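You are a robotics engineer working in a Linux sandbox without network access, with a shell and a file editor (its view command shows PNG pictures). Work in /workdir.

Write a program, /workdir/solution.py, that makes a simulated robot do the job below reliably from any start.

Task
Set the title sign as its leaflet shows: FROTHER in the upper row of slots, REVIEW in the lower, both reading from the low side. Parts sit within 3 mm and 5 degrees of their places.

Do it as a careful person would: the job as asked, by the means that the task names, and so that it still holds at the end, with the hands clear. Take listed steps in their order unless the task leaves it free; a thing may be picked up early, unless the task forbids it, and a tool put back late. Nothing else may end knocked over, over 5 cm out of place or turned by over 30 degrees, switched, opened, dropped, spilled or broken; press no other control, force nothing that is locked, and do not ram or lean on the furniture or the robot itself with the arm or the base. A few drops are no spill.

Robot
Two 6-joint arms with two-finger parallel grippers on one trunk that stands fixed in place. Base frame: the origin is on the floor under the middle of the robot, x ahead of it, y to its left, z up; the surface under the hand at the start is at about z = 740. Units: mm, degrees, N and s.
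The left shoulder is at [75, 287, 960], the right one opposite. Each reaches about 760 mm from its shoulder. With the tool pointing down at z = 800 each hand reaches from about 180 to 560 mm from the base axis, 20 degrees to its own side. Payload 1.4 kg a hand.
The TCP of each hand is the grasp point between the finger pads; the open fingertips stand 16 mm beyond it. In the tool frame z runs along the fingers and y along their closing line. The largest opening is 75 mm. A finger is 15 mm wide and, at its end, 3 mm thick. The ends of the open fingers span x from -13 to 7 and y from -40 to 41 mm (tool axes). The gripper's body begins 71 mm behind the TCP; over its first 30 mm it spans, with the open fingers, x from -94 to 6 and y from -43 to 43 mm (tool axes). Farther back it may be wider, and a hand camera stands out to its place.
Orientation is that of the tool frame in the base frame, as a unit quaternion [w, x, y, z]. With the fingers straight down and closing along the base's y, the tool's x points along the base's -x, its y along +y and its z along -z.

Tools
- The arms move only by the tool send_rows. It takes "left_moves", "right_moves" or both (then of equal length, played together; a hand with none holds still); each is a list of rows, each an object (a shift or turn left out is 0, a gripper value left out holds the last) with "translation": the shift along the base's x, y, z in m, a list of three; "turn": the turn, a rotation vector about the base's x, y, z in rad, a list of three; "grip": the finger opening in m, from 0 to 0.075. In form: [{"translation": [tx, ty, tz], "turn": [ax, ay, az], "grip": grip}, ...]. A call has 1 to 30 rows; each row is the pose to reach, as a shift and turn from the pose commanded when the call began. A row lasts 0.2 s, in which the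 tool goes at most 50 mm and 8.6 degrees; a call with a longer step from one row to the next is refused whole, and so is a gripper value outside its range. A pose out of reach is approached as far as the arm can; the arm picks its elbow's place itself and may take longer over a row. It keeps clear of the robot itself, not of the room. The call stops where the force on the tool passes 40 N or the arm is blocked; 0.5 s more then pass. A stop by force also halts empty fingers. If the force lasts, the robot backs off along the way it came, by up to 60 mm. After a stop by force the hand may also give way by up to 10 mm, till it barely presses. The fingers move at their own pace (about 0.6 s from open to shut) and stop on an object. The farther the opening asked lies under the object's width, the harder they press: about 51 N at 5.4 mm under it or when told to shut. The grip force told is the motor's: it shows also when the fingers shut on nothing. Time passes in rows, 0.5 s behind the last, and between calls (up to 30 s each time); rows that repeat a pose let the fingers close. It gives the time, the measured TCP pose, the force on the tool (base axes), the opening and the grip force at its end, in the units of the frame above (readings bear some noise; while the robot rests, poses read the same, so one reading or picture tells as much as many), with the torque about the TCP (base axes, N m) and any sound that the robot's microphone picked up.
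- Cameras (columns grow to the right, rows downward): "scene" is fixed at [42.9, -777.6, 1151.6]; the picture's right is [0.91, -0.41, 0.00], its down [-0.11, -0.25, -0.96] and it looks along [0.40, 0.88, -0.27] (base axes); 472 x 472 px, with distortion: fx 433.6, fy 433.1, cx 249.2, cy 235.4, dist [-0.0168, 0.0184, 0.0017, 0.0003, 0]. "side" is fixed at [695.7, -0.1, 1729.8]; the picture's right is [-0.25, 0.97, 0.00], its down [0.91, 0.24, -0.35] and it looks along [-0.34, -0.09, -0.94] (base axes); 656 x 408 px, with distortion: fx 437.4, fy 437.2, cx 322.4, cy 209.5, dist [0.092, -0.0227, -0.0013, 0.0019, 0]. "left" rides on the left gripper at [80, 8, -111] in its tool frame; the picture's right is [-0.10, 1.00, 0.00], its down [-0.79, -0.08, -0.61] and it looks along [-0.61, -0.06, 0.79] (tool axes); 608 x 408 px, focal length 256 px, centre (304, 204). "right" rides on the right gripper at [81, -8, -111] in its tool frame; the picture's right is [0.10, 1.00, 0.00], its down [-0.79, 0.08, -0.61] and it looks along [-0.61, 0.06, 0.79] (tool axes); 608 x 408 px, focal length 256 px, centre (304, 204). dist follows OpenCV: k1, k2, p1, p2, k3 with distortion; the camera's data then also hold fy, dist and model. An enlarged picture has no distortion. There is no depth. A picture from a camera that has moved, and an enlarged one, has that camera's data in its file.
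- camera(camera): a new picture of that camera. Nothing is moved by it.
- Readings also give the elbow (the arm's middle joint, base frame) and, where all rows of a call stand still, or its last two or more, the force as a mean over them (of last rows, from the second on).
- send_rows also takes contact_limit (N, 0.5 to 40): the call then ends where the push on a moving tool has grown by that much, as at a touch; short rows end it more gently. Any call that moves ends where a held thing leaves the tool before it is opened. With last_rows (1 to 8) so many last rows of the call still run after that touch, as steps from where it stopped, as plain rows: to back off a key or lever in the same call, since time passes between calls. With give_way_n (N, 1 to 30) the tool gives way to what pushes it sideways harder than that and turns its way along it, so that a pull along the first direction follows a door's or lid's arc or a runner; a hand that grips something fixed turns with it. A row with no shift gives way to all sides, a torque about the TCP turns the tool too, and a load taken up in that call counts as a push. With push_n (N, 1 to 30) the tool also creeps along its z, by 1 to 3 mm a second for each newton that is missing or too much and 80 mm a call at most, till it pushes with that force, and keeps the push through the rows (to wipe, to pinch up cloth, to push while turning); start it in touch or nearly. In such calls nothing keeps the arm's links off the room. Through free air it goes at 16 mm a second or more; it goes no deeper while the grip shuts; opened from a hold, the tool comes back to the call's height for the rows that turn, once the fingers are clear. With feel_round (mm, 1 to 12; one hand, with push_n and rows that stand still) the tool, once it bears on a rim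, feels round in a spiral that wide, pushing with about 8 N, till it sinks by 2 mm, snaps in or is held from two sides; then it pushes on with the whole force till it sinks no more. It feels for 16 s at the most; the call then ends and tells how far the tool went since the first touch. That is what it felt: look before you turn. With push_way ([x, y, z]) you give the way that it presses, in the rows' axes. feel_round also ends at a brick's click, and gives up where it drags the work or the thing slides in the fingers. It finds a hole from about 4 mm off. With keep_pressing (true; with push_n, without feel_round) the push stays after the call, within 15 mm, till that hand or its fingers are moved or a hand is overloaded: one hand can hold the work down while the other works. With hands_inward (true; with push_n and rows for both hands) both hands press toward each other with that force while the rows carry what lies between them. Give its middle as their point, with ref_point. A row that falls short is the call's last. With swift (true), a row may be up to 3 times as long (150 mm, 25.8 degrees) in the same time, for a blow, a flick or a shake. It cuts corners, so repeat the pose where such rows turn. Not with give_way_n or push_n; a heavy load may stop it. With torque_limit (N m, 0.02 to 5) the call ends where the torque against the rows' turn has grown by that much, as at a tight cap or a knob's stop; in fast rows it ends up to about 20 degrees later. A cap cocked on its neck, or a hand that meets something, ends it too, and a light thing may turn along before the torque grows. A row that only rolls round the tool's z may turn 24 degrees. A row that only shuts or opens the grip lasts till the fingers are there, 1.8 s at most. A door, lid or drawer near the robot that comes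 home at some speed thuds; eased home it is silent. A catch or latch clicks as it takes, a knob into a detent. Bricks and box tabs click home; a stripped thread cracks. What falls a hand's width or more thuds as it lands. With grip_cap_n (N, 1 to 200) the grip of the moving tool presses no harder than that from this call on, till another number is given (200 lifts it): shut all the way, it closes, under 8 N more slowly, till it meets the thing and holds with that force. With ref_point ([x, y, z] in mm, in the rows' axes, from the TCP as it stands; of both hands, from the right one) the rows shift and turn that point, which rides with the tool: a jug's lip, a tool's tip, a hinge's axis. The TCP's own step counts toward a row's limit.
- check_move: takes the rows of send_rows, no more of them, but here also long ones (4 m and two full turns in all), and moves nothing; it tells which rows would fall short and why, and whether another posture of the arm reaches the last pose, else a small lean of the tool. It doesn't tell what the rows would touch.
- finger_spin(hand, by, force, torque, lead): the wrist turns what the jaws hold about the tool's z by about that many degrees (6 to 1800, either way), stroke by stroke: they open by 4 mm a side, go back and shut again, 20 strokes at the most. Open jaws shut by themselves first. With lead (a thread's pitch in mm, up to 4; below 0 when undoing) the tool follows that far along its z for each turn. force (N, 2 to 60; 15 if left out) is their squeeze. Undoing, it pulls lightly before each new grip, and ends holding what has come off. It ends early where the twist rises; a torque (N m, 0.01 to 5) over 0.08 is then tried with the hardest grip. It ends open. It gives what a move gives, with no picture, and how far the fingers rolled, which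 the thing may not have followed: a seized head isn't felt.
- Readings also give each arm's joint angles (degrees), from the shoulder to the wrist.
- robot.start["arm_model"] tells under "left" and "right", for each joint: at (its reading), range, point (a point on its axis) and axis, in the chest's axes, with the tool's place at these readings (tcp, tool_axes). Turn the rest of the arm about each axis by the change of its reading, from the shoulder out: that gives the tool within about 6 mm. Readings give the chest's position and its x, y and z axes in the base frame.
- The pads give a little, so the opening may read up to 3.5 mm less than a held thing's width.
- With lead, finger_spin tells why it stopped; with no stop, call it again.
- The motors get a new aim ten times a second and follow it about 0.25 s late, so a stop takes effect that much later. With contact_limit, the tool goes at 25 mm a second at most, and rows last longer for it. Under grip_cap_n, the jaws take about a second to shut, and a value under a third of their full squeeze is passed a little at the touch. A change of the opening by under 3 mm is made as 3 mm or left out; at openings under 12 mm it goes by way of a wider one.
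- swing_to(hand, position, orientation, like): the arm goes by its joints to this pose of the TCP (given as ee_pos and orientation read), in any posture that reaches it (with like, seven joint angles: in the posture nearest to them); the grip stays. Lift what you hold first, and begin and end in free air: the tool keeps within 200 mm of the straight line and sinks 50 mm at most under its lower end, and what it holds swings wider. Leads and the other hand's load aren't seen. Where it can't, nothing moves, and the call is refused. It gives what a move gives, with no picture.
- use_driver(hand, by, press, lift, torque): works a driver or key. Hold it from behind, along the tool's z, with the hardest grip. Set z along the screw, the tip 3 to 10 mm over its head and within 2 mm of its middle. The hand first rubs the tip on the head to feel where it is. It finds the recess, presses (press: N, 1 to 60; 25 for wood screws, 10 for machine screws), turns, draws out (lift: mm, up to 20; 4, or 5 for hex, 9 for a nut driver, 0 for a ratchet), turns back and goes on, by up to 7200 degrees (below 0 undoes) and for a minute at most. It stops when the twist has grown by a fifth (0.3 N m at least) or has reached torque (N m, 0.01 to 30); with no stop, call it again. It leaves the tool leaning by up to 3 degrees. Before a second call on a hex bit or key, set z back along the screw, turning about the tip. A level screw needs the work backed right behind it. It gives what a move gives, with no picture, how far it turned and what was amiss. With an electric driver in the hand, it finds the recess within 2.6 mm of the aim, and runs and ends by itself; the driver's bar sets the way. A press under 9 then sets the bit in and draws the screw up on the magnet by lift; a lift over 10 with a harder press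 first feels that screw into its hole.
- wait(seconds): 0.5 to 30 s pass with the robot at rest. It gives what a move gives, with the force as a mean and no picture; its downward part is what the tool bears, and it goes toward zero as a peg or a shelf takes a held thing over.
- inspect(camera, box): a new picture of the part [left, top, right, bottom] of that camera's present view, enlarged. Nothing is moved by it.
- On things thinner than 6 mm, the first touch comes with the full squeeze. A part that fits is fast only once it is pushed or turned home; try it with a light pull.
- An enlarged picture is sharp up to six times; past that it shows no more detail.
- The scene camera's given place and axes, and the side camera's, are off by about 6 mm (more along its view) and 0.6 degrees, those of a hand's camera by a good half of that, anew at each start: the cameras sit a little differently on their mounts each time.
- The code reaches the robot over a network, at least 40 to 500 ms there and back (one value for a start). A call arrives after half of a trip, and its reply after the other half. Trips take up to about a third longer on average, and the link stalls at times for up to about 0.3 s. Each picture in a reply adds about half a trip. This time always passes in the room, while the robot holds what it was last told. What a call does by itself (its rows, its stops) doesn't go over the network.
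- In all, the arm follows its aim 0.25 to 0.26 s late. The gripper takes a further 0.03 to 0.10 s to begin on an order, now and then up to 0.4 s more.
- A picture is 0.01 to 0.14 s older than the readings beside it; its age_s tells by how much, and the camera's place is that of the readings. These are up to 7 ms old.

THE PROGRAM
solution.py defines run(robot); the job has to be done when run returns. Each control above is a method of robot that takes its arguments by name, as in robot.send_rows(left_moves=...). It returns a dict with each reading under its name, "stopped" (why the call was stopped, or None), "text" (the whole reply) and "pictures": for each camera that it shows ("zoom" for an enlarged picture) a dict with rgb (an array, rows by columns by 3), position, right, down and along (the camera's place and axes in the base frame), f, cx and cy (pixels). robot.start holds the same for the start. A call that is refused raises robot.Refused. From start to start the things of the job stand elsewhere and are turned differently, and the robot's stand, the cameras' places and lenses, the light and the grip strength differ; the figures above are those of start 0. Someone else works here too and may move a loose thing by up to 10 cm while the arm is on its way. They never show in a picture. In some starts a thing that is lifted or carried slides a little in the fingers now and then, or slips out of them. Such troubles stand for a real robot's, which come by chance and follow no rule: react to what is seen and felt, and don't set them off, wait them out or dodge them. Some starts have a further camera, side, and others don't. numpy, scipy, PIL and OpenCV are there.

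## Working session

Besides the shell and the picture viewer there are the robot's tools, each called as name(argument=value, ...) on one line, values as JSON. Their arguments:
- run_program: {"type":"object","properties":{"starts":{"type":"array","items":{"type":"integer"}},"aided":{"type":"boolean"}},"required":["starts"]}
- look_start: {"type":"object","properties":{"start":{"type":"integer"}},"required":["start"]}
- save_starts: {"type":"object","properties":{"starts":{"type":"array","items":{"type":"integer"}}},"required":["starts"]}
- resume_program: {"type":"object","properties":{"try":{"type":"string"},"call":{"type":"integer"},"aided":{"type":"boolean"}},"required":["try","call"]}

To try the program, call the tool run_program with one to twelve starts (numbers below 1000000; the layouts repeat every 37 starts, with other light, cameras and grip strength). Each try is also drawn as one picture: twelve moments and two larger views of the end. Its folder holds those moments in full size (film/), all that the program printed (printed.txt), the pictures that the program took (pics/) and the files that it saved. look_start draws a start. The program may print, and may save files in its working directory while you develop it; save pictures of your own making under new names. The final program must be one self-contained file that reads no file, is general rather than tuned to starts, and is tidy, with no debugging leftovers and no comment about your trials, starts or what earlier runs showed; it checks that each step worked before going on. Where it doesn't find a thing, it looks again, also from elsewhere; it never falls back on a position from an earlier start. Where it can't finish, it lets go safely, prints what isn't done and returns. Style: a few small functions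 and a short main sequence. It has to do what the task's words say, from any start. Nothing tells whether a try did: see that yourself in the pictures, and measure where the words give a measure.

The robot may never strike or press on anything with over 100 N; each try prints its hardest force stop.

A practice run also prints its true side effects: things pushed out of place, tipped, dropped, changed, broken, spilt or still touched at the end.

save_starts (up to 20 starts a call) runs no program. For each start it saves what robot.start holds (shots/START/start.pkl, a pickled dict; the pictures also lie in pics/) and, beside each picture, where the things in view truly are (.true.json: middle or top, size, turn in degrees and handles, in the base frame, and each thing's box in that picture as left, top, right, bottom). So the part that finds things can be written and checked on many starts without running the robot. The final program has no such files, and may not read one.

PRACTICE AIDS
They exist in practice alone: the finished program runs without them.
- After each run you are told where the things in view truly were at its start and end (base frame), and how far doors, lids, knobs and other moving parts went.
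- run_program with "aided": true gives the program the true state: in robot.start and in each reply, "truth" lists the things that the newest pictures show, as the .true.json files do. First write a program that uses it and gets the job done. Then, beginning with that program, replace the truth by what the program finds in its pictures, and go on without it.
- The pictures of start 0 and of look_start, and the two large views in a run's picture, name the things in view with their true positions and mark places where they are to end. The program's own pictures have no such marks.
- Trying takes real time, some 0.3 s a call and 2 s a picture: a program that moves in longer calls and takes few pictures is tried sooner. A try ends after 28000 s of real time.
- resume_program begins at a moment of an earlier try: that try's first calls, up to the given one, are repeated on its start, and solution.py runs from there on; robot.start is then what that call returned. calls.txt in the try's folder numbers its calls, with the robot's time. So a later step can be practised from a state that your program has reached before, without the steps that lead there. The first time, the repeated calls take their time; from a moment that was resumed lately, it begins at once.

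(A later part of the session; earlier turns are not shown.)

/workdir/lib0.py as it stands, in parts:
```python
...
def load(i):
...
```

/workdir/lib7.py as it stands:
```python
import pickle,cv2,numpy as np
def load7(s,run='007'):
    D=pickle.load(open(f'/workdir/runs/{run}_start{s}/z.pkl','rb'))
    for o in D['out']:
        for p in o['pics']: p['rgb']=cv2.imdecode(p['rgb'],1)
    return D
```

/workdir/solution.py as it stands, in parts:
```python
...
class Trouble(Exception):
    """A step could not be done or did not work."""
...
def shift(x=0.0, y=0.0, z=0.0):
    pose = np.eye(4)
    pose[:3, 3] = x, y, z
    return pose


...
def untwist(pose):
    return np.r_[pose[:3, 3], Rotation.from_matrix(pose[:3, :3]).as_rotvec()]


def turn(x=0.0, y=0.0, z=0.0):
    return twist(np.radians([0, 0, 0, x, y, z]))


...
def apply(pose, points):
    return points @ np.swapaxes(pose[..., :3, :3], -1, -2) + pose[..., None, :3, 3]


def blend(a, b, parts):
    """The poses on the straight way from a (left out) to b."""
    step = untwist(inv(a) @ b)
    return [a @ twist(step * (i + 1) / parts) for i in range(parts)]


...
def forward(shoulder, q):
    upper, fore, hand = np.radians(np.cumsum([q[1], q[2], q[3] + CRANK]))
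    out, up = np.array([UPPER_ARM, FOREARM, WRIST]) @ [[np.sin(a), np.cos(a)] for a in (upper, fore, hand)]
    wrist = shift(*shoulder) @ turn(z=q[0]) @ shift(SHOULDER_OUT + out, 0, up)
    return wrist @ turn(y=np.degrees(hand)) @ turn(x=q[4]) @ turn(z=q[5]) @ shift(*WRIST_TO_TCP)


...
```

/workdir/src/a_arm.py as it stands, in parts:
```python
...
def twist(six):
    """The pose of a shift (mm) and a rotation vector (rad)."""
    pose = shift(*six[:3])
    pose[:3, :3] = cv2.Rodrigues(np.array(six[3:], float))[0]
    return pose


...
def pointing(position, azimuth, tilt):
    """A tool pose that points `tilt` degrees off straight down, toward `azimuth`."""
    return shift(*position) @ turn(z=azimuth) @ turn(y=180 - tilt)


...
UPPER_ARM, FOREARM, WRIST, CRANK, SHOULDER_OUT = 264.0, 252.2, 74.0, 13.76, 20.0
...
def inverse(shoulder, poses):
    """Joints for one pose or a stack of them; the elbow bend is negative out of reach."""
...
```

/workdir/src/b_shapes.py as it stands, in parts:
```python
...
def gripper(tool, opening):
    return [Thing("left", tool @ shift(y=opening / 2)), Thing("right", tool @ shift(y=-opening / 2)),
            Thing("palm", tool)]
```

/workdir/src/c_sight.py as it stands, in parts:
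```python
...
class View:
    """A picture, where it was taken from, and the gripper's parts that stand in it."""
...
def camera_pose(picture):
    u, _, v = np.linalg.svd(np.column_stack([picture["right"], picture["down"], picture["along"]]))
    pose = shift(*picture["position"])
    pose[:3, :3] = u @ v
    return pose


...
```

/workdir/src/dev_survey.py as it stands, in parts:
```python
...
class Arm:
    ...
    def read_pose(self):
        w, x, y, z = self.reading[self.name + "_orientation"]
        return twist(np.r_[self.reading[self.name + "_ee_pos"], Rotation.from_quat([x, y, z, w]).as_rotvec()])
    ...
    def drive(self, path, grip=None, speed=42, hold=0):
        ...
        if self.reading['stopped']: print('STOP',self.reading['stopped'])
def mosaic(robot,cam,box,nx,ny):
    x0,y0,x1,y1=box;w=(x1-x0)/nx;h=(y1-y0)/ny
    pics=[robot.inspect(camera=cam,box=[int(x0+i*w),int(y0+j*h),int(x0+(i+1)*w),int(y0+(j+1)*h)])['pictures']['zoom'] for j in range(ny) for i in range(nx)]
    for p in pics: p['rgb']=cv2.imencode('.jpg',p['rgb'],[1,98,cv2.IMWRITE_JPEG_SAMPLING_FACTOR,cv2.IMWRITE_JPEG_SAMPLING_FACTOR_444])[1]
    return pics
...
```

run_program(starts=[0,45])

```text
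start 0: the program ran to its end; ended at 106 s after 86 calls; force stops 0; side effects: none; picture: runs/008_start0/film.png
truly, at the start (base frame, mm): stepped sign base middle [559.0, -8.0, 781.0], turned -89.0 degrees; f letter block middle [434.0, 145.0, 771.0], turned -93.0 degrees; r letter block middle [331.0, 81.0, 771.0], turned 94.0 degrees; o letter block middle [299.0, 147.0, 771.0], turned 64.0 degrees; t letter block middle [375.0, 94.0, 771.0], turned -52.0 degrees; h letter block middle [357.0, 163.0, 771.0], turned -173.0 degrees; e letter block middle [327.0, -99.0, 771.0], turned 112.0 degrees; r letter block middle [456.0, -162.0, 771.0], turned 173.0 degrees; r letter block middle [420.0, -112.0, 771.0], turned -25.0 degrees; e letter block middle [357.0, -23.0, 771.0], turned -70.0 degrees; v letter block middle [423.0, -35.0, 771.0], turned -64.0 degrees; i letter block middle [367.0, -179.0, 771.0], turned -158.0 degrees; e letter block middle [471.0, 54.0, 771.0], turned 60.0 degrees; w letter block middle [246.0, -87.0, 771.0], turned -41.0 degrees; l letter block middle [280.0, -180.0, 771.0], turned -71.0 degrees; p letter block middle [280.0, 45.0, 771.0], turned -75.0 degrees
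truly, at the end (base frame, mm): stepped sign base middle [559.0, -8.0, 781.0], turned -89.0 degrees; f letter block middle [434.0, 145.0, 771.0], turned -93.0 degrees; r letter block middle [331.0, 81.0, 771.0], turned 94.0 degrees; o letter block middle [299.0, 147.0, 771.0], turned 64.0 degrees; t letter block middle [375.0, 94.0, 771.0], turned -52.0 degrees; h letter block middle [357.0, 163.0, 771.0], turned -173.0 degrees; e letter block middle [327.0, -99.0, 771.0], turned 112.0 degrees; r letter block middle [456.0, -162.0, 771.0], turned 173.0 degrees; r letter block middle [420.0, -112.0, 771.0], turned -25.0 degrees; e letter block middle [357.0, -23.0, 771.0], turned -70.0 degrees; v letter block middle [423.0, -35.0, 771.0], turned -64.0 degrees; i letter block middle [367.0, -179.0, 771.0], turned -158.0 degrees; e letter block middle [471.0, 54.0, 771.0], turned 60.0 degrees; w letter block middle [246.0, -87.0, 771.0], turned -41.0 degrees; address label middle [505.0, -360.0, 815.0], turned -90.0 degrees; tamper box middle [335.0, -325.0, 760.0], turned 0.0 degrees

start 45: the program ran to its end; ended at 128 s after 86 calls; force stops 0; side effects: none; picture: runs/008_start45/film.png
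truly, at the start (base frame, mm): stepped sign base middle [590.0, -187.0, 781.0], turned -89.0 degrees; f letter block middle [678.0, -393.0, 771.0], turned 70.0 degrees; r letter block middle [462.0, -219.0, 771.0], turned -83.0 degrees; o letter block middle [381.0, -57.0, 771.0], turned 88.0 degrees; t letter block middle [446.0, -43.0, 771.0], turned -107.0 degrees; h letter block middle [298.0, -39.0, 771.0], turned 120.0 degrees; e letter block middle [379.0, -149.0, 771.0], turned -109.0 degrees; r letter block middle [340.0, -250.0, 771.0], turned -87.0 degrees; r letter block middle [500.0, -97.0, 771.0], turned 125.0 degrees; e letter block middle [685.0, -61.0, 771.0], turned 90.0 degrees; v letter block middle [490.0, -340.0, 771.0], turned -53.0 degrees; i letter block middle [429.0, -356.0, 771.0], turned 34.0 degrees; e letter block middle [706.0, -228.0, 771.0], turned -109.0 degrees; w letter block middle [394.0, -299.0, 771.0], turned 11.0 degrees; p letter block middle [330.0, -105.0, 771.0], turned -75.0 degrees; l letter block middle [330.0, -330.0, 771.0], turned -71.0 degrees
truly, at the end (base frame, mm): stepped sign base middle [590.0, -187.0, 781.0], turned -89.0 degrees; f letter block middle [678.0, -393.0, 771.0], turned 70.0 degrees; r letter block middle [462.0, -219.0, 771.0], turned -83.0 degrees; o letter block middle [381.0, -57.0, 771.0], turned 88.0 degrees; t letter block middle [446.0, -43.0, 771.0], turned -107.0 degrees; h letter block middle [298.0, -39.0, 771.0], turned 120.0 degrees; e letter block middle [379.0, -149.0, 771.0], turned -109.0 degrees; r letter block middle [340.0, -250.0, 771.0], turned -87.0 degrees; r letter block middle [500.0, -97.0, 771.0], turned 125.0 degrees; e letter block middle [685.0, -61.0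, 771.0], turned 90.0 degrees; v letter block middle [490.0, -340.0, 771.0], turned -53.0 degrees; i letter block middle [429.0, -356.0, 771.0], turned 34.0 degrees; e letter block middle [706.0, -228.0, 771.0], turned -109.0 degrees; w letter block middle [394.0, -299.0, 771.0], turned 11.0 degrees; address label middle [555.0, -510.0, 815.0], turned -90.0 degrees; orange t-shirt middle [360.0, 345.0, 749.0], its own corners (two of the hem, then the upper outer ends) [[388.0, 360.0, 748.0], [466.0, 439.0, 755.0], [440.0, 120.0, 741.0], [461.0, 412.0, 748.0]], the middle of its top edge [484.0, 375.0, 742.0], 46% lying open
```

```bash
cd /workdir && cat > t15.py <<'E'
from core import *
import pickle
for s in(0,45):
    L=pickle.load(open(f'runs/008_start{s}/z.pkl','rb'))
    if s==0:
      for l in L[:20]: print(l[1],'move',l[3]-l[2],'lag',l[4]-l[5],'err',l[6],'F',np.array(l[8]).round(0))
    for k in range(4):
        B=L[k*20:k*20+20];mv=np.array([l[5]-l[2] for l in B]);lag=np.array([l[4]-l[5] for l in B])
        f=lambda m:np.array([[np.mean(lag[m[:,j],j]),np.std(lag[m[:,j],j])] if m[:,j].any() else [np.nan]*2 for j in range(6)]).T
        print(s,k,'up',*f(mv>.06),'down',*f(mv<-.06),'rms',np.std([l[6] for l in B],0))
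E
python3 t15.py
```

```text
0 move [ -0.18  -1.88  13.43 -11.84   0.17  -0.05] lag [-0.23 -1.31  0.79 -1.09  0.18 -0.37] err [-2.4 -1.4 -6.9] F [3. 2. 0.]
1 move [ 0.03 -0.46 -0.21 -0.49  0.03 -0.07] lag [-0.19 -0.32 -1.22  0.52  0.02  0.07] err [3.6 0.4 6.3] F [ 0. -1. -1.]
0 move [ 0.07  0.51  4.37 -3.44 -0.13  0.37] lag [ 0.03  0.6   0.34 -0.14 -0.09  0.46] err [-2.   1.7 -5.8] F [-0.  0.  0.]
1 move [-0.23 -0.25 -0.66  0.46  0.06  0.16] lag [-0.2  -1.15  0.41 -0.65 -0.04 -0.08] err [ 0.9 -0.6  3.6] F [ 3.  1. -0.]
0 move [ 0.06  0.57  2.1  -2.82 -0.19 -0.39] lag [ 0.13  0.88 -0.35  0.08  0.01 -0.24] err [-3.3  0.3 -7.1] F [-4. -2. -0.]
1 move [-0.13  0.03 -1.35  0.68  0.16  0.06] lag [-0.22  0.39 -0.3   0.17  0.13  0.31] err [ 0.8 -0.1 -1. ] F [-2. -1.  0.]
0 move [-0.11 -0.95  2.49 -1.77 -0.11 -0.11] lag [-0.35 -0.85 -0.47  0.25 -0.2  -0.11] err [-2.9 -0.8 -7.6] F [-2. -1. -0.]
1 move [-0.09  0.   -1.47  0.85 -0.05  0.19] lag [-0.31 -0.95 -0.23  0.03 -0.15  0.15] err [0.6 1.  2.8] F [ 0.  2. -1.]
0 move [ 0.1  -0.04  2.03 -1.85  0.09 -0.03] lag [ 0.09 -0.69 -0.53  0.2   0.21  0.13] err [-3.7  0.3 -6.6] F [-2. -1. -1.]
1 move [-0.17  0.16 -1.53  0.8   0.06 -0.05] lag [-0.19  0.94 -1.36  0.98  0.14  0.04] err [ 0.3 -1.  -0.7] F [-2. -1. -1.]
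0 move [ 0.18 -0.44  0.58 -0.01  0.05  0.42] lag [ 0.11 -0.98 -0.41  0.76 -0.02  0.14] err [ -6.7  -2.2 -10.6] F [-1. -2. -1.]
1 move [-0.15 -0.13 -1.41 -0.23 -0.17 -0.16] lag [-0.13 -0.74 -0.98  0.3   0.14 -0.09] err [3.4 1.  3. ] F [ 2.  0. -0.]
0 move [ 0.33  0.4  -0.51  1.19  0.41  0.37] lag [ 0.25  1.12 -1.11  0.96  0.16  0.01] err [1.  0.9 2.7] F [-2. -1. -0.]
1 move [-0.01  0.27 -0.11  0.36  0.01 -0.29] lag [ 0.18  0.71 -0.58  0.43  0.15 -0.11] err [0.5 1.  0.9] F [-1. -1. -1.]
0 move [-0.37 -0.04 -0.68  0.74 -0.19 -0.06] lag [-0.28  0.52 -0.95  0.68 -0.23  0.06] err [ 0.2 -0.2 -1.7] F [-3. -1. -1.]
1 move [-0.02 -0.22  0.05  0.08 -0.08  0.36] lag [-0.25 -0.67 -0.63  0.84 -0.23  0.25] err [-4.9 -2.9 -8. ] F [2. 1. 0.]
0 move [ 0.01  0.68  0.67 -2.55 -0.08 -0.05] lag [-0.24  0.9   0.38 -0.24 -0.21 -0.41] err [-1.  -0.9 -2.7] F [-0. -0.  1.]
1 move [ 0.02  0.05 -0.62  0.36 -0.06 -0.11] lag [-0.25  0.51 -0.53  0.19 -0.11 -0.24] err [ 0.  -0.  -1.3] F [-4. -1.  0.]
0 move [ 0.01 -1.17 -4.88  5.76  0.04  0.06] lag [-0.17 -1.07 -0.41  0.53  0.04 -0.01] err [ 2.1 -0.1  1.5] F [-1. -1. -1.]
1 move [ 0.09 -0.22  0.59 -0.07 -0.11 -0.31] lag [ 0.13 -0.68 -0.07  0.05 -0.02 -0.15] err [-2.1  0.7 -3.9] F [ 1.  1. -0.]
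0 0 up [ 0.13  0.56 -0.11  0.41  0.08  0.06] [0.06 0.55 0.47 0.47 0.08 0.24] down [-0.2  -0.81 -0.6   0.08 -0.05 -0.08] [0.05 0.27 0.49 0.49 0.11 0.11] rms [2.62 1.12 4.61]
0 1 up [0.13 0.72 0.13 0.21 0.02 0.07] [0.13 0.1  0.17 0.27 0.2  0.19] down [-0.19 -0.71 -0.57 -0.12 -0.1  -0.15] [0.1  0.11 0.22 0.22 0.09 0.1 ] rms [2.18 1.8  3.23]
0 2 up [ 0.15  0.84 -0.04  0.39 -0.06  0.15] [0.09 0.22 0.42 0.48 0.15 0.23] down [-0.15 -0.75 -0.72 -0.03 -0.17 -0.19] [0.04 0.2  0.54 0.33 0.1  0.13] rms [1.85 1.47 5.53]
0 3 up [0.17 0.72 0.03 0.32 0.08 0.24] [0.07 0.13 0.27 0.18 0.1  0.13] down [-0.08 -0.61 -0.72 -0.1  -0.1  -0.18] [0.16 0.11 0.28 0.22 0.13 0.15] rms [2.93 2.75 3.45]
45 0 up [ 0.2   0.91 -0.27  0.37  0.22  0.2 ] [0.1  0.26 0.57 0.27 0.16 0.09] down [-0.13 -0.78 -0.8   0.29  0.12 -0.04] [0.05 0.26 0.34 0.38 0.13 0.14] rms [1.87 0.79 4.14]
45 1 up [  8.31 -20.28  30.22   0.84  -6.15  -1.85] [0.14 0.31 0.37 0.45 0.09 0.27] down [  8.25 -22.24  29.55   0.2   -5.97  -1.87] [0.1  0.08 0.06 0.47 0.07 0.08] rms [2.43 1.54 5.85]
45 2 up [0.1  0.77 0.13 0.15 0.03 0.22] [0.09 0.16 0.48 0.3  0.21 0.14] down [-0.15 -0.64 -0.63 -0.11 -0.16 -0.1 ] [0.05 0.53 0.32 0.31 0.11 0.11] rms [1.7  1.14 3.76]
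45 3 up [ 0.14  0.59  0.24  0.07 -0.03  0.2 ] [0.07 0.14 0.16 0.12 0.11 0.13] down [-0.16 -0.71 -0.41 -0.24 -0.12 -0.19] [0.09 0.18 0.17 0.18 0.08 0.21] rms [1.51 2.06 3.87]
```

```bash
cd /workdir && cat > t16.py <<'E'
from core import *
import pickle
def readpose(r,h):
    w,x,y,z=r[h+'_orientation'];return twist(np.r_[r[h+'_ee_pos'],Rotation.from_quat([x,y,z,w]).as_rotvec()])
D=pickle.load(open('runs/006_start0/z.pkl','rb'))
for h,sg in(('left',1),('right',-1)):
    O=[o for o in D['out'] if o['tag']=='hand' and o['cam']==h]
    sh=np.array([60,300*sg,0])+D['start']['chest position']
    Q=np.array([inverse(sh,readpose(o['r'],h)) for o in O]);J=np.array([o['r'][h+'_joint angles'] for o in O])
    print(Q[3],J[3],readpose(O[3]['r'],h)[:3,3],O[3]['r'][h+'_orientation'],O[3]['r'][h+'_ee_pos'])
    for i,j in enumerate((0,1,3,4,5,6)):
        p=np.polyfit(J[:,j],Q[:,i],1);s=np.sign(p[0]);print(i,p,(Q[:,i]-s*J[:,j]).mean().round(2),(Q[:,i]-s*J[:,j]).std().round(2))
print([ (j['range']) for j in D['start']['arm_model']['left']['joints']] if 'joints' in D['start']['arm_model']['left'] else D['start']['arm_model']['left'])
E
python3 t16.py
```

```text
[-15.82  43.25  57.71  32.23  36.83  35.23] [ 15.8  43.2   0.   71.5  32.2  53.1 -35.2] [557.4  76.4 898.4] [0.317, 0.473, 0.782, -0.253] [557.4, 76.4, 898.4]
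0 [-1. -0.] 0.01 0.04
1 [1.   0.01] 0.0 0.06
2 [  1.   -13.71] -13.76 0.12
3 [1.   0.03] -0.02 0.11
4 [-1.   89.91] 89.99 0.06
5 [-1.  0.] 0.0 0.04
[ 22.26  53.41  38.68  43.53 -20.37 -34.03] [ 22.2  53.3   0.   52.6  43.4  69.5 -34.1] [578.  -50.4 884.4] [0.276, -0.489, 0.815, 0.143] [578.0, -50.4, 884.4]
0 [1.   0.05] 0.02 0.02
1 [1.   0.03] 0.04 0.08
2 [  1.   -13.73] -13.83 0.14
3 [1.   0.05] 0.04 0.11
4 [  1.   -89.98] -89.98 0.05
5 [1.   0.01] 0.02 0.06
{'at': [41.07, 11.25, 0.0, 82.95, 85.11, 90.14, 40.94], 'range': [[-148.0, 173.0], [-88.0, 118.0], [0.0, 0.0], [2.0, 175.0], [-88.0, 88.0], [2.0, 178.0], [-118.0, 118.0]], 'point': [[60.0, 300.0, -40.9], [75.1, 286.8, 0.0], [75.1, 286.8, 0.0], [113.9, 253.0, 258.9], [301.4, 89.6, 300.8], [331.9, 63.1, 227.3], [302.5, 88.8, 191.5]], 'axis': [[0.0, 0.0, -1.0], [0.657, 0.7539, 0.0], [0.0, 0.0, 0.0], [0.657, 0.7539, 0.0], [0.657, 0.7539, 0.0], [0.7539, -0.6569, 0.0121], [-0.0108, 0.0061, 0.9999]], 'slides': [False, False, False, False, False, False, False], 'tcp': [259.9, 88.1, 60.1], 'tool_axes': [[-0.9999, 0.0022, -0.0108], [0.0023, 1.0, -0.006], [0.0108, -0.0061, -0.9999]]}
```

```bash
cd /workdir && cat > src/dev_lag.py <<'E'
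def J(a):
    j=np.array(a.reading[a.name+'_joint angles'])[[0,1,3,4,5,6]]-[0,0,CRANK,0,90,0];return j*[-a.side,1,1,1,-a.side,-a.side]
def run(robot):
    arms=[Arm(robot,n) for n in('right','left')]
    for a in arms: a.aim=J(a);a.drive([inverse(a.shoulder,pointing([380,360*a.side,1090],10*a.side,40))])
    a=arms[0];q0=inverse(a.shoulder,pointing([590,-60,920],0,42));a.drive([q0],hold=2);log=[]
    print(q0.round(1))
    for j in(1,2,3):
        line=[]
        for d in[.5,1,1.5,2,2.5,2,1.5,1,.5,0,-.5,-1,-1,1,-1,0]:
            q=q0.copy();q[j]+=d;a.drive([q]);line.append(J(a)-q0)
        print('joint',j)
        for k in(1,2,3): print('   ',' '.join('%5.2f'%l[k] for l in line))
    for rows in(1,4,10):
        line=[]
        for d in(2,-2,2,-2):
            v=np.array([d/4,d,d,d,d/4,d/4]);s=a.aim
            a.drive([s+(q0+v-s)*(i+1)/rows for i in range(rows)]);line.append((a.aim-J(a)).round(2))
        print(rows,*line)
E
python3 - <<'E'
s=open('/workdir/src/dev_survey.py').read()
open('/workdir/solution.py','w').write(open('/workdir/src/a_arm.py').read()+s[:s.index('def mosaic')]+open('/workdir/src/dev_lag.py').read())
E
```

```text
(no output)
```

run_program(starts=[45], aided=true)

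```text
start 45: the program ran to its end; ended at 88 s after 63 calls; force stops 0; side effects: none; picture: runs/009_start45/film.png
truly, at the start (base frame, mm): stepped sign base middle [590.0, -187.0, 781.0], turned -89.0 degrees; f letter block middle [678.0, -393.0, 771.0], turned 70.0 degrees; r letter block middle [462.0, -219.0, 771.0], turned -83.0 degrees; o letter block middle [381.0, -57.0, 771.0], turned 88.0 degrees; t letter block middle [446.0, -43.0, 771.0], turned -107.0 degrees; h letter block middle [298.0, -39.0, 771.0], turned 120.0 degrees; e letter block middle [379.0, -149.0, 771.0], turned -109.0 degrees; r letter block middle [340.0, -250.0, 771.0], turned -87.0 degrees; r letter block middle [500.0, -97.0, 771.0], turned 125.0 degrees; e letter block middle [685.0, -61.0, 771.0], turned 90.0 degrees; v letter block middle [490.0, -340.0, 771.0], turned -53.0 degrees; i letter block middle [429.0, -356.0, 771.0], turned 34.0 degrees; e letter block middle [706.0, -228.0, 771.0], turned -109.0 degrees; w letter block middle [394.0, -299.0, 771.0], turned 11.0 degrees; p letter block middle [330.0, -105.0, 771.0], turned -75.0 degrees; l letter block middle [330.0, -330.0, 771.0], turned -71.0 degrees
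truly, at the end (base frame, mm): stepped sign base middle [590.0, -187.0, 781.0], turned -89.0 degrees; f letter block middle [678.0, -393.0, 771.0], turned 70.0 degrees; r letter block middle [462.0, -219.0, 771.0], turned -83.0 degrees; o letter block middle [381.0, -57.0, 771.0], turned 88.0 degrees; t letter block middle [446.0, -43.0, 771.0], turned -107.0 degrees; h letter block middle [298.0, -39.0, 771.0], turned 120.0 degrees; e letter block middle [379.0, -149.0, 771.0], turned -109.0 degrees; r letter block middle [340.0, -250.0, 771.0], turned -87.0 degrees; r letter block middle [500.0, -97.0, 771.0], turned 125.0 degrees; e letter block middle [685.0, -61.0, 771.0], turned 90.0 degrees; v letter block middle [490.0, -340.0, 771.0], turned -53.0 degrees; i letter block middle [429.0, -356.0, 771.0], turned 34.0 degrees; e letter block middle [706.0, -228.0, 771.0], turned -109.0 degrees; w letter block middle [394.0, -299.0, 771.0], turned 11.0 degrees; leaflet middle [847.0, -190.0, 873.0], turned -88.0 degrees; p letter block middle [330.0, -105.0, 771.0], turned -75.0 degrees
[28.  47.  45.  35.7 18.3 21.6]
joint 1
    -0.51 -0.11  0.89  1.29  1.49  1.49  1.49  1.49  1.39  1.09  0.69  0.39  0.39  0.49  0.39  0.39
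     0.19  0.59 -0.11  0.09  0.39 -0.01  0.09  0.09 -0.01 -0.11 -0.21 -0.21 -0.21 -0.21 -0.31 -0.01
    -0.19 -0.39  0.31  0.01 -0.39  0.01 -0.19 -0.09  0.11  0.21  0.21  0.41  0.41  0.21  0.81  0.01
joint 2
     0.29  0.29  0.29  0.29  0.29  0.29  0.29  0.29  0.29  0.29  0.29  0.29  0.29  0.19  0.29  0.29
     0.69  1.29  1.79  2.49  2.99  2.39  1.89  1.39  1.19 -0.21 -0.11 -0.41 -0.41  0.79 -0.41 -0.51
    -0.29 -0.49 -0.39 -0.39 -0.59  0.11  0.21 -0.09 -0.19  0.41  0.01  0.21  0.21  0.01  0.11  0.31
joint 3
     0.39  0.39  0.29  0.29  0.29  0.39  0.19  0.29  0.29  0.19  0.29  0.29  0.29  0.29  0.29  0.19
    -0.61 -0.51 -0.71 -0.31 -0.21 -0.31 -0.11 -0.11 -0.21 -0.11 -0.21  0.09  0.09  0.19  0.39  0.39
     1.01  1.41  2.11  2.31  2.31  2.51  1.61  1.61  0.91  0.21  0.11 -0.69 -0.69  1.11 -0.69 -0.49
1 [0.29 0.71 0.31 0.29 0.2  0.25] [-0.31 -1.29  0.11 -0.71 -0.1  -0.15] [0.39 0.81 0.61 0.29 0.2  0.35] [-0.11 -1.59  0.31 -1.01  0.    0.05]
4 [ 0.29  0.31  1.01 -0.11  0.1   0.25] [-0.31 -0.79 -0.79 -0.11  0.   -0.25] [ 0.29  0.71  0.51 -0.01  0.4   0.15] [-0.21 -1.19  0.31 -0.81 -0.2  -0.25]
10 [0.29 1.01 0.11 0.29 0.2  0.25] [-0.31 -1.29  0.21 -0.81 -0.3  -0.35] [ 0.29  0.51  0.31 -0.31  0.4   0.45] [-0.21 -0.89 -0.69 -0.01 -0.2  -0.15]
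```

```bash
cd /workdir && python3 - <<'E'
s=open('src/dev_lag.py').read()
s=s[:s.index("    print(q0.round(1))")]+'''
    def show(tag,line):
        print(tag)
        for k in(1,2,3): print('   ',' '.join('%5.2f'%l[k] for l in line))
    def mv(rows):
        a.reading=robot.send_rows(right_moves=[dict(translation=[0,0,z/1000]) for z in rows]);return J(a)-q0
    for e in(.001,.1,.6): show(e,[mv([e*(-1)**i]) for i in range(10)])
    show('updown1',[mv([10,20,30,30,20,10,0]) for i in range(10)])
    line=[];P=[]
    for i in range(10): mv([10,20,30]);line.append(mv([-10,-20,-30]));P.append(a.read_pose()[:3,3])
    show('updown2',line);print(np.std(P,0),np.mean(P,0))
    print(a.reading['text'])
'''
open('src/dev_lag.py','w').write(s)
s=open('/workdir/src/dev_survey.py').read()
open('/workdir/solution.py','w').write(open('/workdir/src/a_arm.py').read()+s[:s.index('def mosaic')]+open('/workdir/src/dev_lag.py').read())
E
```

```text
(no output)
```

run_program(starts=[45], aided=true)

```text
start 45: the program ran to its end; ended at 96 s after 63 calls; force stops 0; side effects: none; picture: runs/010_start45/film.png
truly, at the start (base frame, mm): stepped sign base middle [590.0, -187.0, 781.0], turned -89.0 degrees; f letter block middle [678.0, -393.0, 771.0], turned 70.0 degrees; r letter block middle [462.0, -219.0, 771.0], turned -83.0 degrees; o letter block middle [381.0, -57.0, 771.0], turned 88.0 degrees; t letter block middle [446.0, -43.0, 771.0], turned -107.0 degrees; h letter block middle [298.0, -39.0, 771.0], turned 120.0 degrees; e letter block middle [379.0, -149.0, 771.0], turned -109.0 degrees; r letter block middle [340.0, -250.0, 771.0], turned -87.0 degrees; r letter block middle [500.0, -97.0, 771.0], turned 125.0 degrees; e letter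 block middle [685.0, -61.0, 771.0], turned 90.0 degrees; v letter block middle [490.0, -340.0, 771.0], turned -53.0 degrees; i letter block middle [429.0, -356.0, 771.0], turned 34.0 degrees; e letter block middle [706.0, -228.0, 771.0], turned -109.0 degrees; w letter block middle [394.0, -299.0, 771.0], turned 11.0 degrees; p letter block middle [330.0, -105.0, 771.0], turned -75.0 degrees; l letter block middle [330.0, -330.0, 771.0], turned -71.0 degrees
truly, at the end (base frame, mm): stepped sign base middle [590.0, -187.0, 781.0], turned -89.0 degrees; f letter block middle [678.0, -393.0, 771.0], turned 70.0 degrees; r letter block middle [462.0, -219.0, 771.0], turned -83.0 degrees; o letter block middle [381.0, -57.0, 771.0], turned 88.0 degrees; t letter block middle [446.0, -43.0, 771.0], turned -107.0 degrees; h letter block middle [298.0, -39.0, 771.0], turned 120.0 degrees; e letter block middle [379.0, -149.0, 771.0], turned -109.0 degrees; r letter block middle [340.0, -250.0, 771.0], turned -87.0 degrees; r letter block middle [500.0, -97.0, 771.0], turned 125.0 degrees; e letter block middle [685.0, -61.0, 771.0], turned 90.0 degrees; v letter block middle [490.0, -340.0, 771.0], turned -53.0 degrees; i letter block middle [429.0, -356.0, 771.0], turned 34.0 degrees; e letter block middle [706.0, -228.0, 771.0], turned -109.0 degrees; w letter block middle [394.0, -299.0, 771.0], turned 11.0 degrees; leaflet middle [847.0, -190.0, 873.0], turned -88.0 degrees; p letter block middle [330.0, -105.0, 771.0], turned -75.0 degrees
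0.001
    -0.51 -0.51 -0.51 -0.51 -0.51 -0.51 -0.51 -0.51 -0.51 -0.51
     0.09  0.09  0.09  0.09 -0.01 -0.01 -0.01 -0.01 -0.01 -0.01
     1.11  1.11  1.11  1.11  1.11  1.11  1.11  1.11  1.11  1.11
0.1
    -0.51 -0.51 -0.41 -0.41 -0.41 -0.41 -0.41 -0.41 -0.41 -0.41
    -0.01 -0.01 -0.11 -0.11 -0.11 -0.21 -0.21 -0.21 -0.21 -0.21
     1.01  1.01  1.01  1.01  1.01  1.01  1.01  1.01  0.91  0.81
0.6
    -0.41 -0.41 -0.41 -0.41 -0.41 -0.41 -0.41 -0.31 -0.41 -0.41
    -0.21 -0.21 -0.21 -0.21 -0.21 -0.21 -0.31 -0.31 -0.21 -0.21
     0.91  0.91  0.91  0.91  0.91  0.91  0.91  0.91  0.81  0.81
updown1
    -0.31 -0.11 -0.01 -0.01 -0.01 -0.01 -0.01 -0.01 -0.01 -0.01
    -0.91 -1.11 -0.91 -1.31 -1.21 -0.91 -0.91 -0.71 -1.21 -1.11
     0.91  1.21  1.01  1.21  1.31  1.01  1.11  0.91  1.21  1.11
updown2
    -0.01 -0.01 -0.01 -0.01 -0.01 -0.01  0.09  0.09  0.09  0.09
    -0.81 -0.41 -0.81 -1.11 -0.91 -1.41 -0.81 -1.11 -1.21 -1.01
     1.01  0.61  0.81  1.01  0.91  1.31  0.91  1.01  1.01  1.21
[0.65153665 0.26381812 1.19033609] [589.65 -59.12 923.79]
t: 96.2
left_ee_pos: [380.3, 360.1, 1089.5]
left_orientation: [0.34, -0.082, 0.936, 0.031]
left_wrist_force: [-0.1, -1.1, 0.5]
left_torque: [0.02, 0.01, 0.06]
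left_gripper_width: 75.0
left_grip_force: 0.1
left_joint angles: [-10.7, -11.4, 0.0, 95.9, 55.7, 89.8, -0.6]
left_elbow: [28.1, 293.8, 1219.1]
right_ee_pos: [589.1, -59.4, 923.4]
right_orientation: [0.356, -0.002, 0.934, 0.001]
right_wrist_force: [1.2, -0.1, 1.3]
right_torque: [-0.01, 0.03, 0.01]
right_gripper_width: 75.0
right_grip_force: 0.1
right_joint angles: [28.0, 47.1, 0.0, 57.8, 36.9, 108.0, 21.5]
right_elbow: [248.1, -199.9, 1139.9]
right joints allow a turn about the tool's z of: [90.0, -140.0]
chest position: [-0.0, 0.1, 960.0]
chest axes: [[1.0, 0.0, 0.0], [0.0, 1.0, 0.0], [0.0, 0.0, 1.0]]
```

```bash
cd /workdir && cat > src/d_arm.py <<'E'


# ---------------------------------------------------------------- the arms

FRICTION = np.array([0.22, 0.85, 0.35, 0.33, 0.13, 0.17])  # degrees by which a moving joint trails its aim
PICTURE = np.array([608, 408])


class Arm:
    """An arm with its camera. Poses are true ones as far as `calibrate` has found the arm's errors."""

    def __init__(self, robot, name):
        self.robot, self.name, self.side = robot, name, 1 if name == "left" else -1
        self.shoulder = np.array([60.0, 300.0 * self.side, 0.0]) + robot.start["chest position"]
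        self.errors = np.zeros(12)  # joint offsets, shift of the shoulder, turn of the camera about the TCP
        self.read(robot.start)
        self.aim, self.way = self.joints, np.zeros(6)
        self.full = robot.start["pictures"][name]
        self.mount = inv(forward(self.shoulder, self.joints)) @ camera_pose(self.full)
        self.rest = inverse(self.shoulder, pointing([380, 360 * self.side, 1090], 10 * self.side, 40))

    def read(self, reply):
        angles = np.delete(reply[self.name + "_joint angles"], 2) - [0, 0, CRANK, 0, 90, 0]
        self.joints = angles * [-self.side, 1, 1, 1, -self.side, -self.side]
        self.opening = reply[self.name + "_gripper_width"]

    def pose_at(self, joints, errors=None):
        errors = self.errors if errors is None else errors
        return forward(self.shoulder + errors[6:9], joints + errors[:6])

    def camera_at(self, joints, errors=None):
        errors = self.errors if errors is None else errors
        return self.pose_at(joints, errors) @ turn(*errors[9:]) @ self.mount

    @property
    def pose(self):
        return self.pose_at(self.joints)

    def solve(self, poses):
        return inverse(self.shoulder + self.errors[6:9], poses) - self.errors[:6]

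    def slack(self, poses):
        return slack(self.solve(poses))

    def send(self, aims, grip=None, **options):
        for first in range(0, len(aims), 30):
            start = forward(self.shoulder, self.aim)
            poses = [forward(self.shoulder, aim) for aim in aims[first:first + 30]]
            rows = [dict(translation=list((pose - start)[:3, 3] / 1000), turn=list(untwist(pose @ inv(start))[3:]),
                         **({} if grip is None else dict(grip=grip / 1000))) for pose in poses]
            reply = self.robot.send_rows(**{self.name + "_moves": rows}, **options)
            self.read(reply)
            self.aim = aims[first + len(rows) - 1]
            if reply["stopped"]:
                self.regain()
                raise Trouble(f"the {self.name} arm was stopped: {reply['stopped']}")

    def regain(self):
        """After a stop the commanded pose is unknown, so command a known one just above."""
        self.aim, self.way = self.solve(self.above(self.pose, 10)), np.zeros(6)
        pose = forward(self.shoulder, self.aim)
        x, y, z, w = Rotation.from_matrix(pose[:3, :3]).as_quat()
        self.read(self.robot.swing_to(hand=self.name, position=list(pose[:3, 3]), orientation=[w, x, y, z]))

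    def drive(self, path, step=35, grip=None, bias=0.0):
        """Follows joint positions at `step` mm a row, with each aim ahead by the joint's friction."""
        aims = []
        for a, b in zip([self.joints, *path], path):
            fine = [forward(self.shoulder, a + (b - a) * part) for part in np.linspace(0, 1, 9)]
            moves = np.array([untwist(inv(p) @ q) for p, q in zip(fine, fine[1:])])
            count = int(8 * max(norm(moves[:, :3], axis=1).max() / step, norm(moves[:, 3:], axis=1).max() / 0.11)) + 1
            for i in range(count):
                self.way = np.clip(self.way + (b - a) / count / (0.3 * FRICTION), -1, 1)
                aims.append(a + (b - a) * (i + 1) / count + FRICTION * self.way + bias)
        self.send(aims + aims[-1:], grip)

    def glide(self, *poses, step=12):
        """Moves straight through the poses, making up for how far the joints now stand off their aims."""
        line = [p for a, b in zip([self.pose, *poses], poses) for p in blend(a, b, int(distance(a, b) / step) + 1)]
        path = self.solve(np.array(line))
        if slack(path).min() < -9:
            raise Trouble(f"the {self.name} arm can't reach")
        self.drive(list(path), step, bias=0.7 * np.clip(self.aim - self.joints - FRICTION * self.way, -1, 1))

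    def grip(self, opening, force=200):
        self.send([self.aim] * 2, opening, grip_cap_n=force)

    def above(self, pose, height):
        """The pose raised by `height`, and leant outward as far as it takes to stay in reach."""
        out = pose[:3, 3] - self.shoulder
        axis = np.array([out[1], -out[0], 0]) / norm(out[:2])
        poses = np.array([shift(*pose[:3, 3] + [0, 0, height]) @ turn(*lean * axis) @ shift(*-pose[:3, 3]) @ pose
                          for lean in range(0, 41, 2)])
        return poses[np.minimum(self.slack(poses), 1).argmax()]

    def look(self, points=None, area=None):
        """An enlarged view of the points, or of an area of the full picture."""
        camera = self.camera_at(self.joints)
        if area is None:
            local = apply(inv(camera), points)
            pixels = local[:, :2] / np.maximum(local[:, 2:], 20) * self.full["f"] + PICTURE / 2
            size = PICTURE * np.clip((np.ptp(pixels, axis=0) / PICTURE).max() + 0.06, 0.25, 1)
            corner = np.clip((pixels.min(0) + pixels.max(0) - size) / 2, 0, PICTURE - size)
            area = [*corner, *corner + size]
        picture = self.robot.inspect(camera=self.name, box=[int(n) for n in area])["pictures"]["zoom"]
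        return View(picture, camera, gripper(camera @ inv(self.mount), self.opening))


def distance(a, b):
    return norm((a - b)[:3, 3])
E
cat > src/dev_survey2.py <<'E'

import pickle
def viewpoint(arm, target, azimuth, elevation, reach):
    changes = itertools.product(range(-40, 41, 10), range(-15, 16, 5), range(-150, 151, 30))
    for turned, raised, farther in sorted(changes, key=lambda c: norm(np.divide(c, [1, 0.6, 5]))):
        pose = (pointing(target, azimuth + turned, 73 - elevation - raised) @ turn(y=-17) @ shift(z=-reach - farther)
                @ turn(y=17) @ shift(-80, 0, 111))
        joints = arm.solve(pose)
        if slack(joints) > 6 and pose[2, 3] > 930 and joints[2] < 125 and abs(joints[0]) < 75:
            return joints,(turned,raised,farther)
    return None,None
def jpg(p):
    p['rgb']=cv2.imencode('.jpg',p['rgb'],[1,97,cv2.IMWRITE_JPEG_SAMPLING_FACTOR,cv2.IMWRITE_JPEG_SAMPLING_FACTOR_444])[1];return p
def run(robot):
    arms=[Arm(robot,h) for h in('left','right')];out=[];truth={}
    def note(r):
        for t in r.get('truth',[]):
            if 'centre' in t: truth[t['name'],tuple(t['centre'])]=t
    def zoom(cam,box):
        r=robot.inspect(camera=cam,box=[int(b) for b in box]);note(r);return jpg(r['pictures']['zoom'])
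    note(robot.start)
    bx,by,_=[t for t in robot.start['truth'] if 'sign base' in t['name']][0]['centre']
    for a in arms: a.drive([a.rest],grip=75)
    pic=robot.start['pictures']['scene'];c=apply(inv(camera_pose(pic)),box(200,750,-430,280,740,820));px=c[:,:2]/c[:,2:]*pic['f']+[pic['cx'],pic['cy']]
    lo=np.clip(px.min(0),0,472);hi=np.clip(px.max(0),0,472);S=160
    xs,ys=[np.linspace(min(l,472-S),max(h-S,0),int(np.ceil((h-l)/S))) for l,h in zip(lo,hi)]
    out.append(dict(tag='scene',pics=[zoom('scene',[x,y,x+S,y+S]) for y in ys for x in xs]))
    for a in arms:
        for k,(x,az,el,dist) in enumerate([(bx-90,0,48,400),(320,15,62,380),(330,65,48,400),(bx-110,45,42,400),(bx-100,90,48,400),(bx+70,75,45,430),(bx+40,30,50,380)]):
            q,d=viewpoint(a,[x,by,770],-az*a.side,el,dist)
            if q is None: print('none',a.name,k);continue
            try: a.drive([q],grip=None if k==0 else 0)
            except Trouble as e: print(e)
            if abs(a.joints-q).max()>3: print('short',a.name,k,(a.joints-q).round())
            if k==0:
                out.append(dict(tag='fingers',name=a.name,pics=[zoom(a.name,[182,150,426,313])],q=a.joints,w=a.opening))
                a.grip(0)
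            out.append(dict(tag='hand',k=k,d=d,name=a.name,pics=[zoom(a.name,[x,0,x+304,204]) for x in(0,304)],q=a.joints,goal=q,w=a.opening))
        a.drive([a.rest])
    st=dict(robot.start);st['pictures']={k:{**v,'rgb':None} for k,v in st['pictures'].items()};st['truth']=list(truth.values())
    pickle.dump(dict(out=out,start=st),open('z.pkl','wb'))
E
cat > mk.sh <<'E'
#!/bin/sh
# usage: mk.sh [dev parts]
cd /workdir/src && cat [a-z]_*.py "$@" > ../solution.py
E
chmod +x mk.sh; ./mk.sh dev_survey2.py; python3 -c "
import time;t=time.time();import solution;print(time.time()-t)"; df -h /workdir | tail -1; du -sh runs
```

```text
0.9069757461547852
/dev/vda        252G  2.1G   80G   3% /
541M	runs
```

run_program(starts=[3,15], aided=true)

```text
start 3: the program ran to its end; ended at 51 s after 56 calls; force stops 0; side effects: none; picture: runs/011_start3/film.png
truly, at the start (base frame, mm): stepped sign base middle [557.0, -93.0, 781.0], turned -91.0 degrees; f letter block middle [466.0, -186.0, 771.0], turned 57.0 degrees; r letter block middle [418.0, 71.0, 771.0], turned -72.0 degrees; o letter block middle [421.0, -128.0, 771.0], turned -118.0 degrees; t letter block middle [483.0, 124.0, 771.0], turned 41.0 degrees; h letter block middle [372.0, -173.0, 771.0], turned 118.0 degrees; e letter block middle [271.0, 77.0, 771.0], turned 19.0 degrees; r letter block middle [513.0, -306.0, 771.0], turned 147.0 degrees; r letter block middle [325.0, -251.0, 771.0], turned 80.0 degrees; e letter block middle [318.0, -93.0, 771.0], turned -111.0 degrees; v letter block middle [642.0, -58.0, 771.0], turned -78.0 degrees; i letter block middle [352.0, 99.0, 771.0], turned -124.0 degrees; e letter block middle [369.0, -302.0, 771.0], turned -178.0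 degrees; w letter block middle [399.0, -39.0, 771.0], turned 99.0 degrees; orange t-shirt middle [310.0, 445.0, 749.0], its own corners (two of the hem, then the upper outer ends) [[338.0, 460.0, 748.0], [416.0, 539.0, 755.0], [390.0, 220.0, 741.0], [411.0, 512.0, 748.0]], the middle of its top edge [434.0, 475.0, 742.0], 46% lying open; l letter block middle [280.0, -230.0, 771.0], turned -71.0 degrees
truly, at the end (base frame, mm): stepped sign base middle [557.0, -93.0, 781.0], turned -91.0 degrees; f letter block middle [466.0, -186.0, 771.0], turned 57.0 degrees; r letter block middle [418.0, 71.0, 771.0], turned -72.0 degrees; o letter block middle [421.0, -128.0, 771.0], turned -118.0 degrees; t letter block middle [483.0, 124.0, 771.0], turned 41.0 degrees; h letter block middle [372.0, -173.0, 771.0], turned 118.0 degrees; e letter block middle [271.0, 77.0, 771.0], turned 19.0 degrees; r letter block middle [513.0, -306.0, 771.0], turned 147.0 degrees; r letter block middle [325.0, -251.0, 771.0], turned 80.0 degrees; e letter block middle [318.0, -93.0, 771.0], turned -111.0 degrees; v letter block middle [642.0, -58.0, 771.0], turned -78.0 degrees; i letter block middle [352.0, 99.0, 771.0], turned -124.0 degrees; e letter block middle [369.0, -302.0, 771.0], turned -178.0 degrees; w letter block middle [399.0, -39.0, 771.0], turned 99.0 degrees; address label middle [505.0, -410.0, 815.0], turned -90.0 degrees; tamper box middle [335.0, -375.0, 760.0], turned 0.0 degrees

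start 15: the program ran to its end; ended at 65 s after 56 calls; force stops 0; side effects: none; picture: runs/011_start15/film.png
truly, at the start (base frame, mm): stepped sign base middle [687.0, 73.0, 781.0], turned 92.0 degrees; f letter block middle [361.0, 226.0, 771.0], turned 156.0 degrees; r letter block middle [517.0, -241.0, 771.0], turned -28.0 degrees; o letter block middle [528.0, 79.0, 771.0], turned -18.0 degrees; t letter block middle [528.0, -171.0, 771.0], turned 15.0 degrees; h letter block middle [581.0, 76.0, 771.0], turned 111.0 degrees; e letter block middle [412.0, -77.0, 771.0], turned 151.0 degrees; r letter block middle [696.0, -178.0, 771.0], turned 158.0 degrees; r letter block middle [516.0, 27.0, 771.0], turned 6.0 degrees; e letter block middle [465.0, 216.0, 771.0], turned 90.0 degrees; v letter block middle [358.0, -204.0, 771.0], turned -137.0 degrees; i letter block middle [594.0, -203.0, 771.0], turned -35.0 degrees; e letter block middle [402.0, 170.0, 771.0], turned -131.0 degrees; w letter block middle [535.0, -109.0, 771.0], turned 147.0 degrees; p letter block middle [380.0, 95.0, 771.0], turned -75.0 degrees; brown carton left bottom flap middle [413.0, -510.0, 748.0], turned to 0.0 degrees (shut 90.0, open 0.0)
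truly, at the end (base frame, mm): stepped sign base middle [687.0, 73.0, 781.0], turned 92.0 degrees; f letter block middle [361.0, 226.0, 771.0], turned 156.0 degrees; r letter block middle [517.0, -241.0, 771.0], turned -28.0 degrees; o letter block middle [528.0, 79.0, 771.0], turned -18.0 degrees; t letter block middle [528.0, -171.0, 771.0], turned 15.0 degrees; h letter block middle [581.0, 76.0, 771.0], turned 111.0 degrees; e letter block middle [412.0, -77.0, 771.0], turned 151.0 degrees; r letter block middle [696.0, -178.0, 771.0], turned 158.0 degrees; r letter block middle [516.0, 27.0, 771.0], turned 6.0 degrees; e letter block middle [465.0, 216.0, 771.0], turned 90.0 degrees; v letter block middle [358.0, -204.0, 771.0], turned -137.0 degrees; i letter block middle [594.0, -203.0, 771.0], turned -35.0 degrees; e letter block middle [402.0, 170.0, 771.0], turned -131.0 degrees; w letter block middle [535.0, -109.0, 771.0], turned 147.0 degrees; capsule sleeve middle [445.0, -365.0, 760.0], turned 0.0 degrees; tamper box middle [435.0, -275.0, 760.0], turned 0.0 degrees
truly, parts that move: brown carton left bottom flap turns from 90 (shut) to 0 (open) degrees: 0 at the start, 0 to 0 on the way, 0 at the end
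```

```bash
cd /workdir && cat runs/011_start*/printed.txt; cat > t7.py <<'E'
from lib7 import *
import sys
D=load7(int(sys.argv[1]),sys.argv[2])
H=[o for o in D['out'] if o['tag']=='hand']
rows=[np.hstack([p['rgb'] for p in o['pics']])[::-1,::-1,::-1] for o in H]
rows+=[rows[0]*0]*(len(rows)%2)
n=len(rows)//2
im=np.hstack([np.vstack(rows[:n]),np.vstack(rows[n:])])
cv2.imwrite('v/a.jpg',cv2.resize(im,None,fx=.5,fy=.5,interpolation=cv2.INTER_AREA),[1,88])
for o in H: print(o['name'],o['k'],o['d'],np.round(o['pics'][0]['position']),np.round(o['q']))
print(len(D['out'][0]['pics']),[t['name'][0] for t in D['start']['truth'] if 'letter' in t['name']],[t['name'] for t in D['start']['truth'] if 'letter' not in t['name']])
E
python3 t7.py 3 011
```

```text
left 0 (0, 0, -30) [ 220.  -87. 1043.] [-58.  46.  28.  79. -21. -55.]
left 1 (0, 0, -30) [ 162.  -41. 1080.] [-61.  36.  40.  82.  -8. -46.]
left 2 (0, 0, 0) [ 223.  154. 1069.] [-50.  -0.  87.  55.   6.  14.]
left 3 (0, 0, 0) [ 242.  124. 1033.] [-46.   5.  88.  43.  -0.  -0.]
left 4 (0, 0, -30) [ 466.  158. 1045.] [-30.  44.  31.  78.  21.  57.]
left 5 (10, -10, 0) [ 483.  231. 1017.] [-17.  37.  46.  56.  27.  42.]
left 6 (0, -5, 0) [ 368.   48. 1037.] [-39.  44.  32.  62.  -4.  -8.]
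right 0 (0, 0, 0) [ 200. -102. 1066.] [42.  3. 84. 61. 16. 39.]
right 1 (0, 0, 0) [ 148. -149. 1107.] [44. -3. 85. 74.  6. 29.]
right 2 (0, 0, 0) [ 223. -342. 1069.] [ 13. -21. 103.  68. -19. -49.]
right 3 (0, 0, 0) [ 243. -310. 1035.] [ 12. -14. 105.  50. -16. -29.]
right 4 (0, 0, -30) [ 464. -342. 1044.] [  7.  28.  56.  79. -24. -82.]
right 5 (-10, -5, 0) [ 496. -397. 1044.] [ -3.  45.  26.  82. -30. -65.]
right 6 (0, 0, 0) [ 386. -224. 1062.] [ 18.  28.  53.  62.  -5. -11.]
6 ['f', 'r', 'o', 't', 'h', 'e', 'r', 'r', 'e', 'v', 'i', 'e', 'w', 'l', 'p'] ['stepped sign base', 'orange t-shirt', 'address label', 'tamper box', 'folded orange t-shirt', 'label feeder']
```

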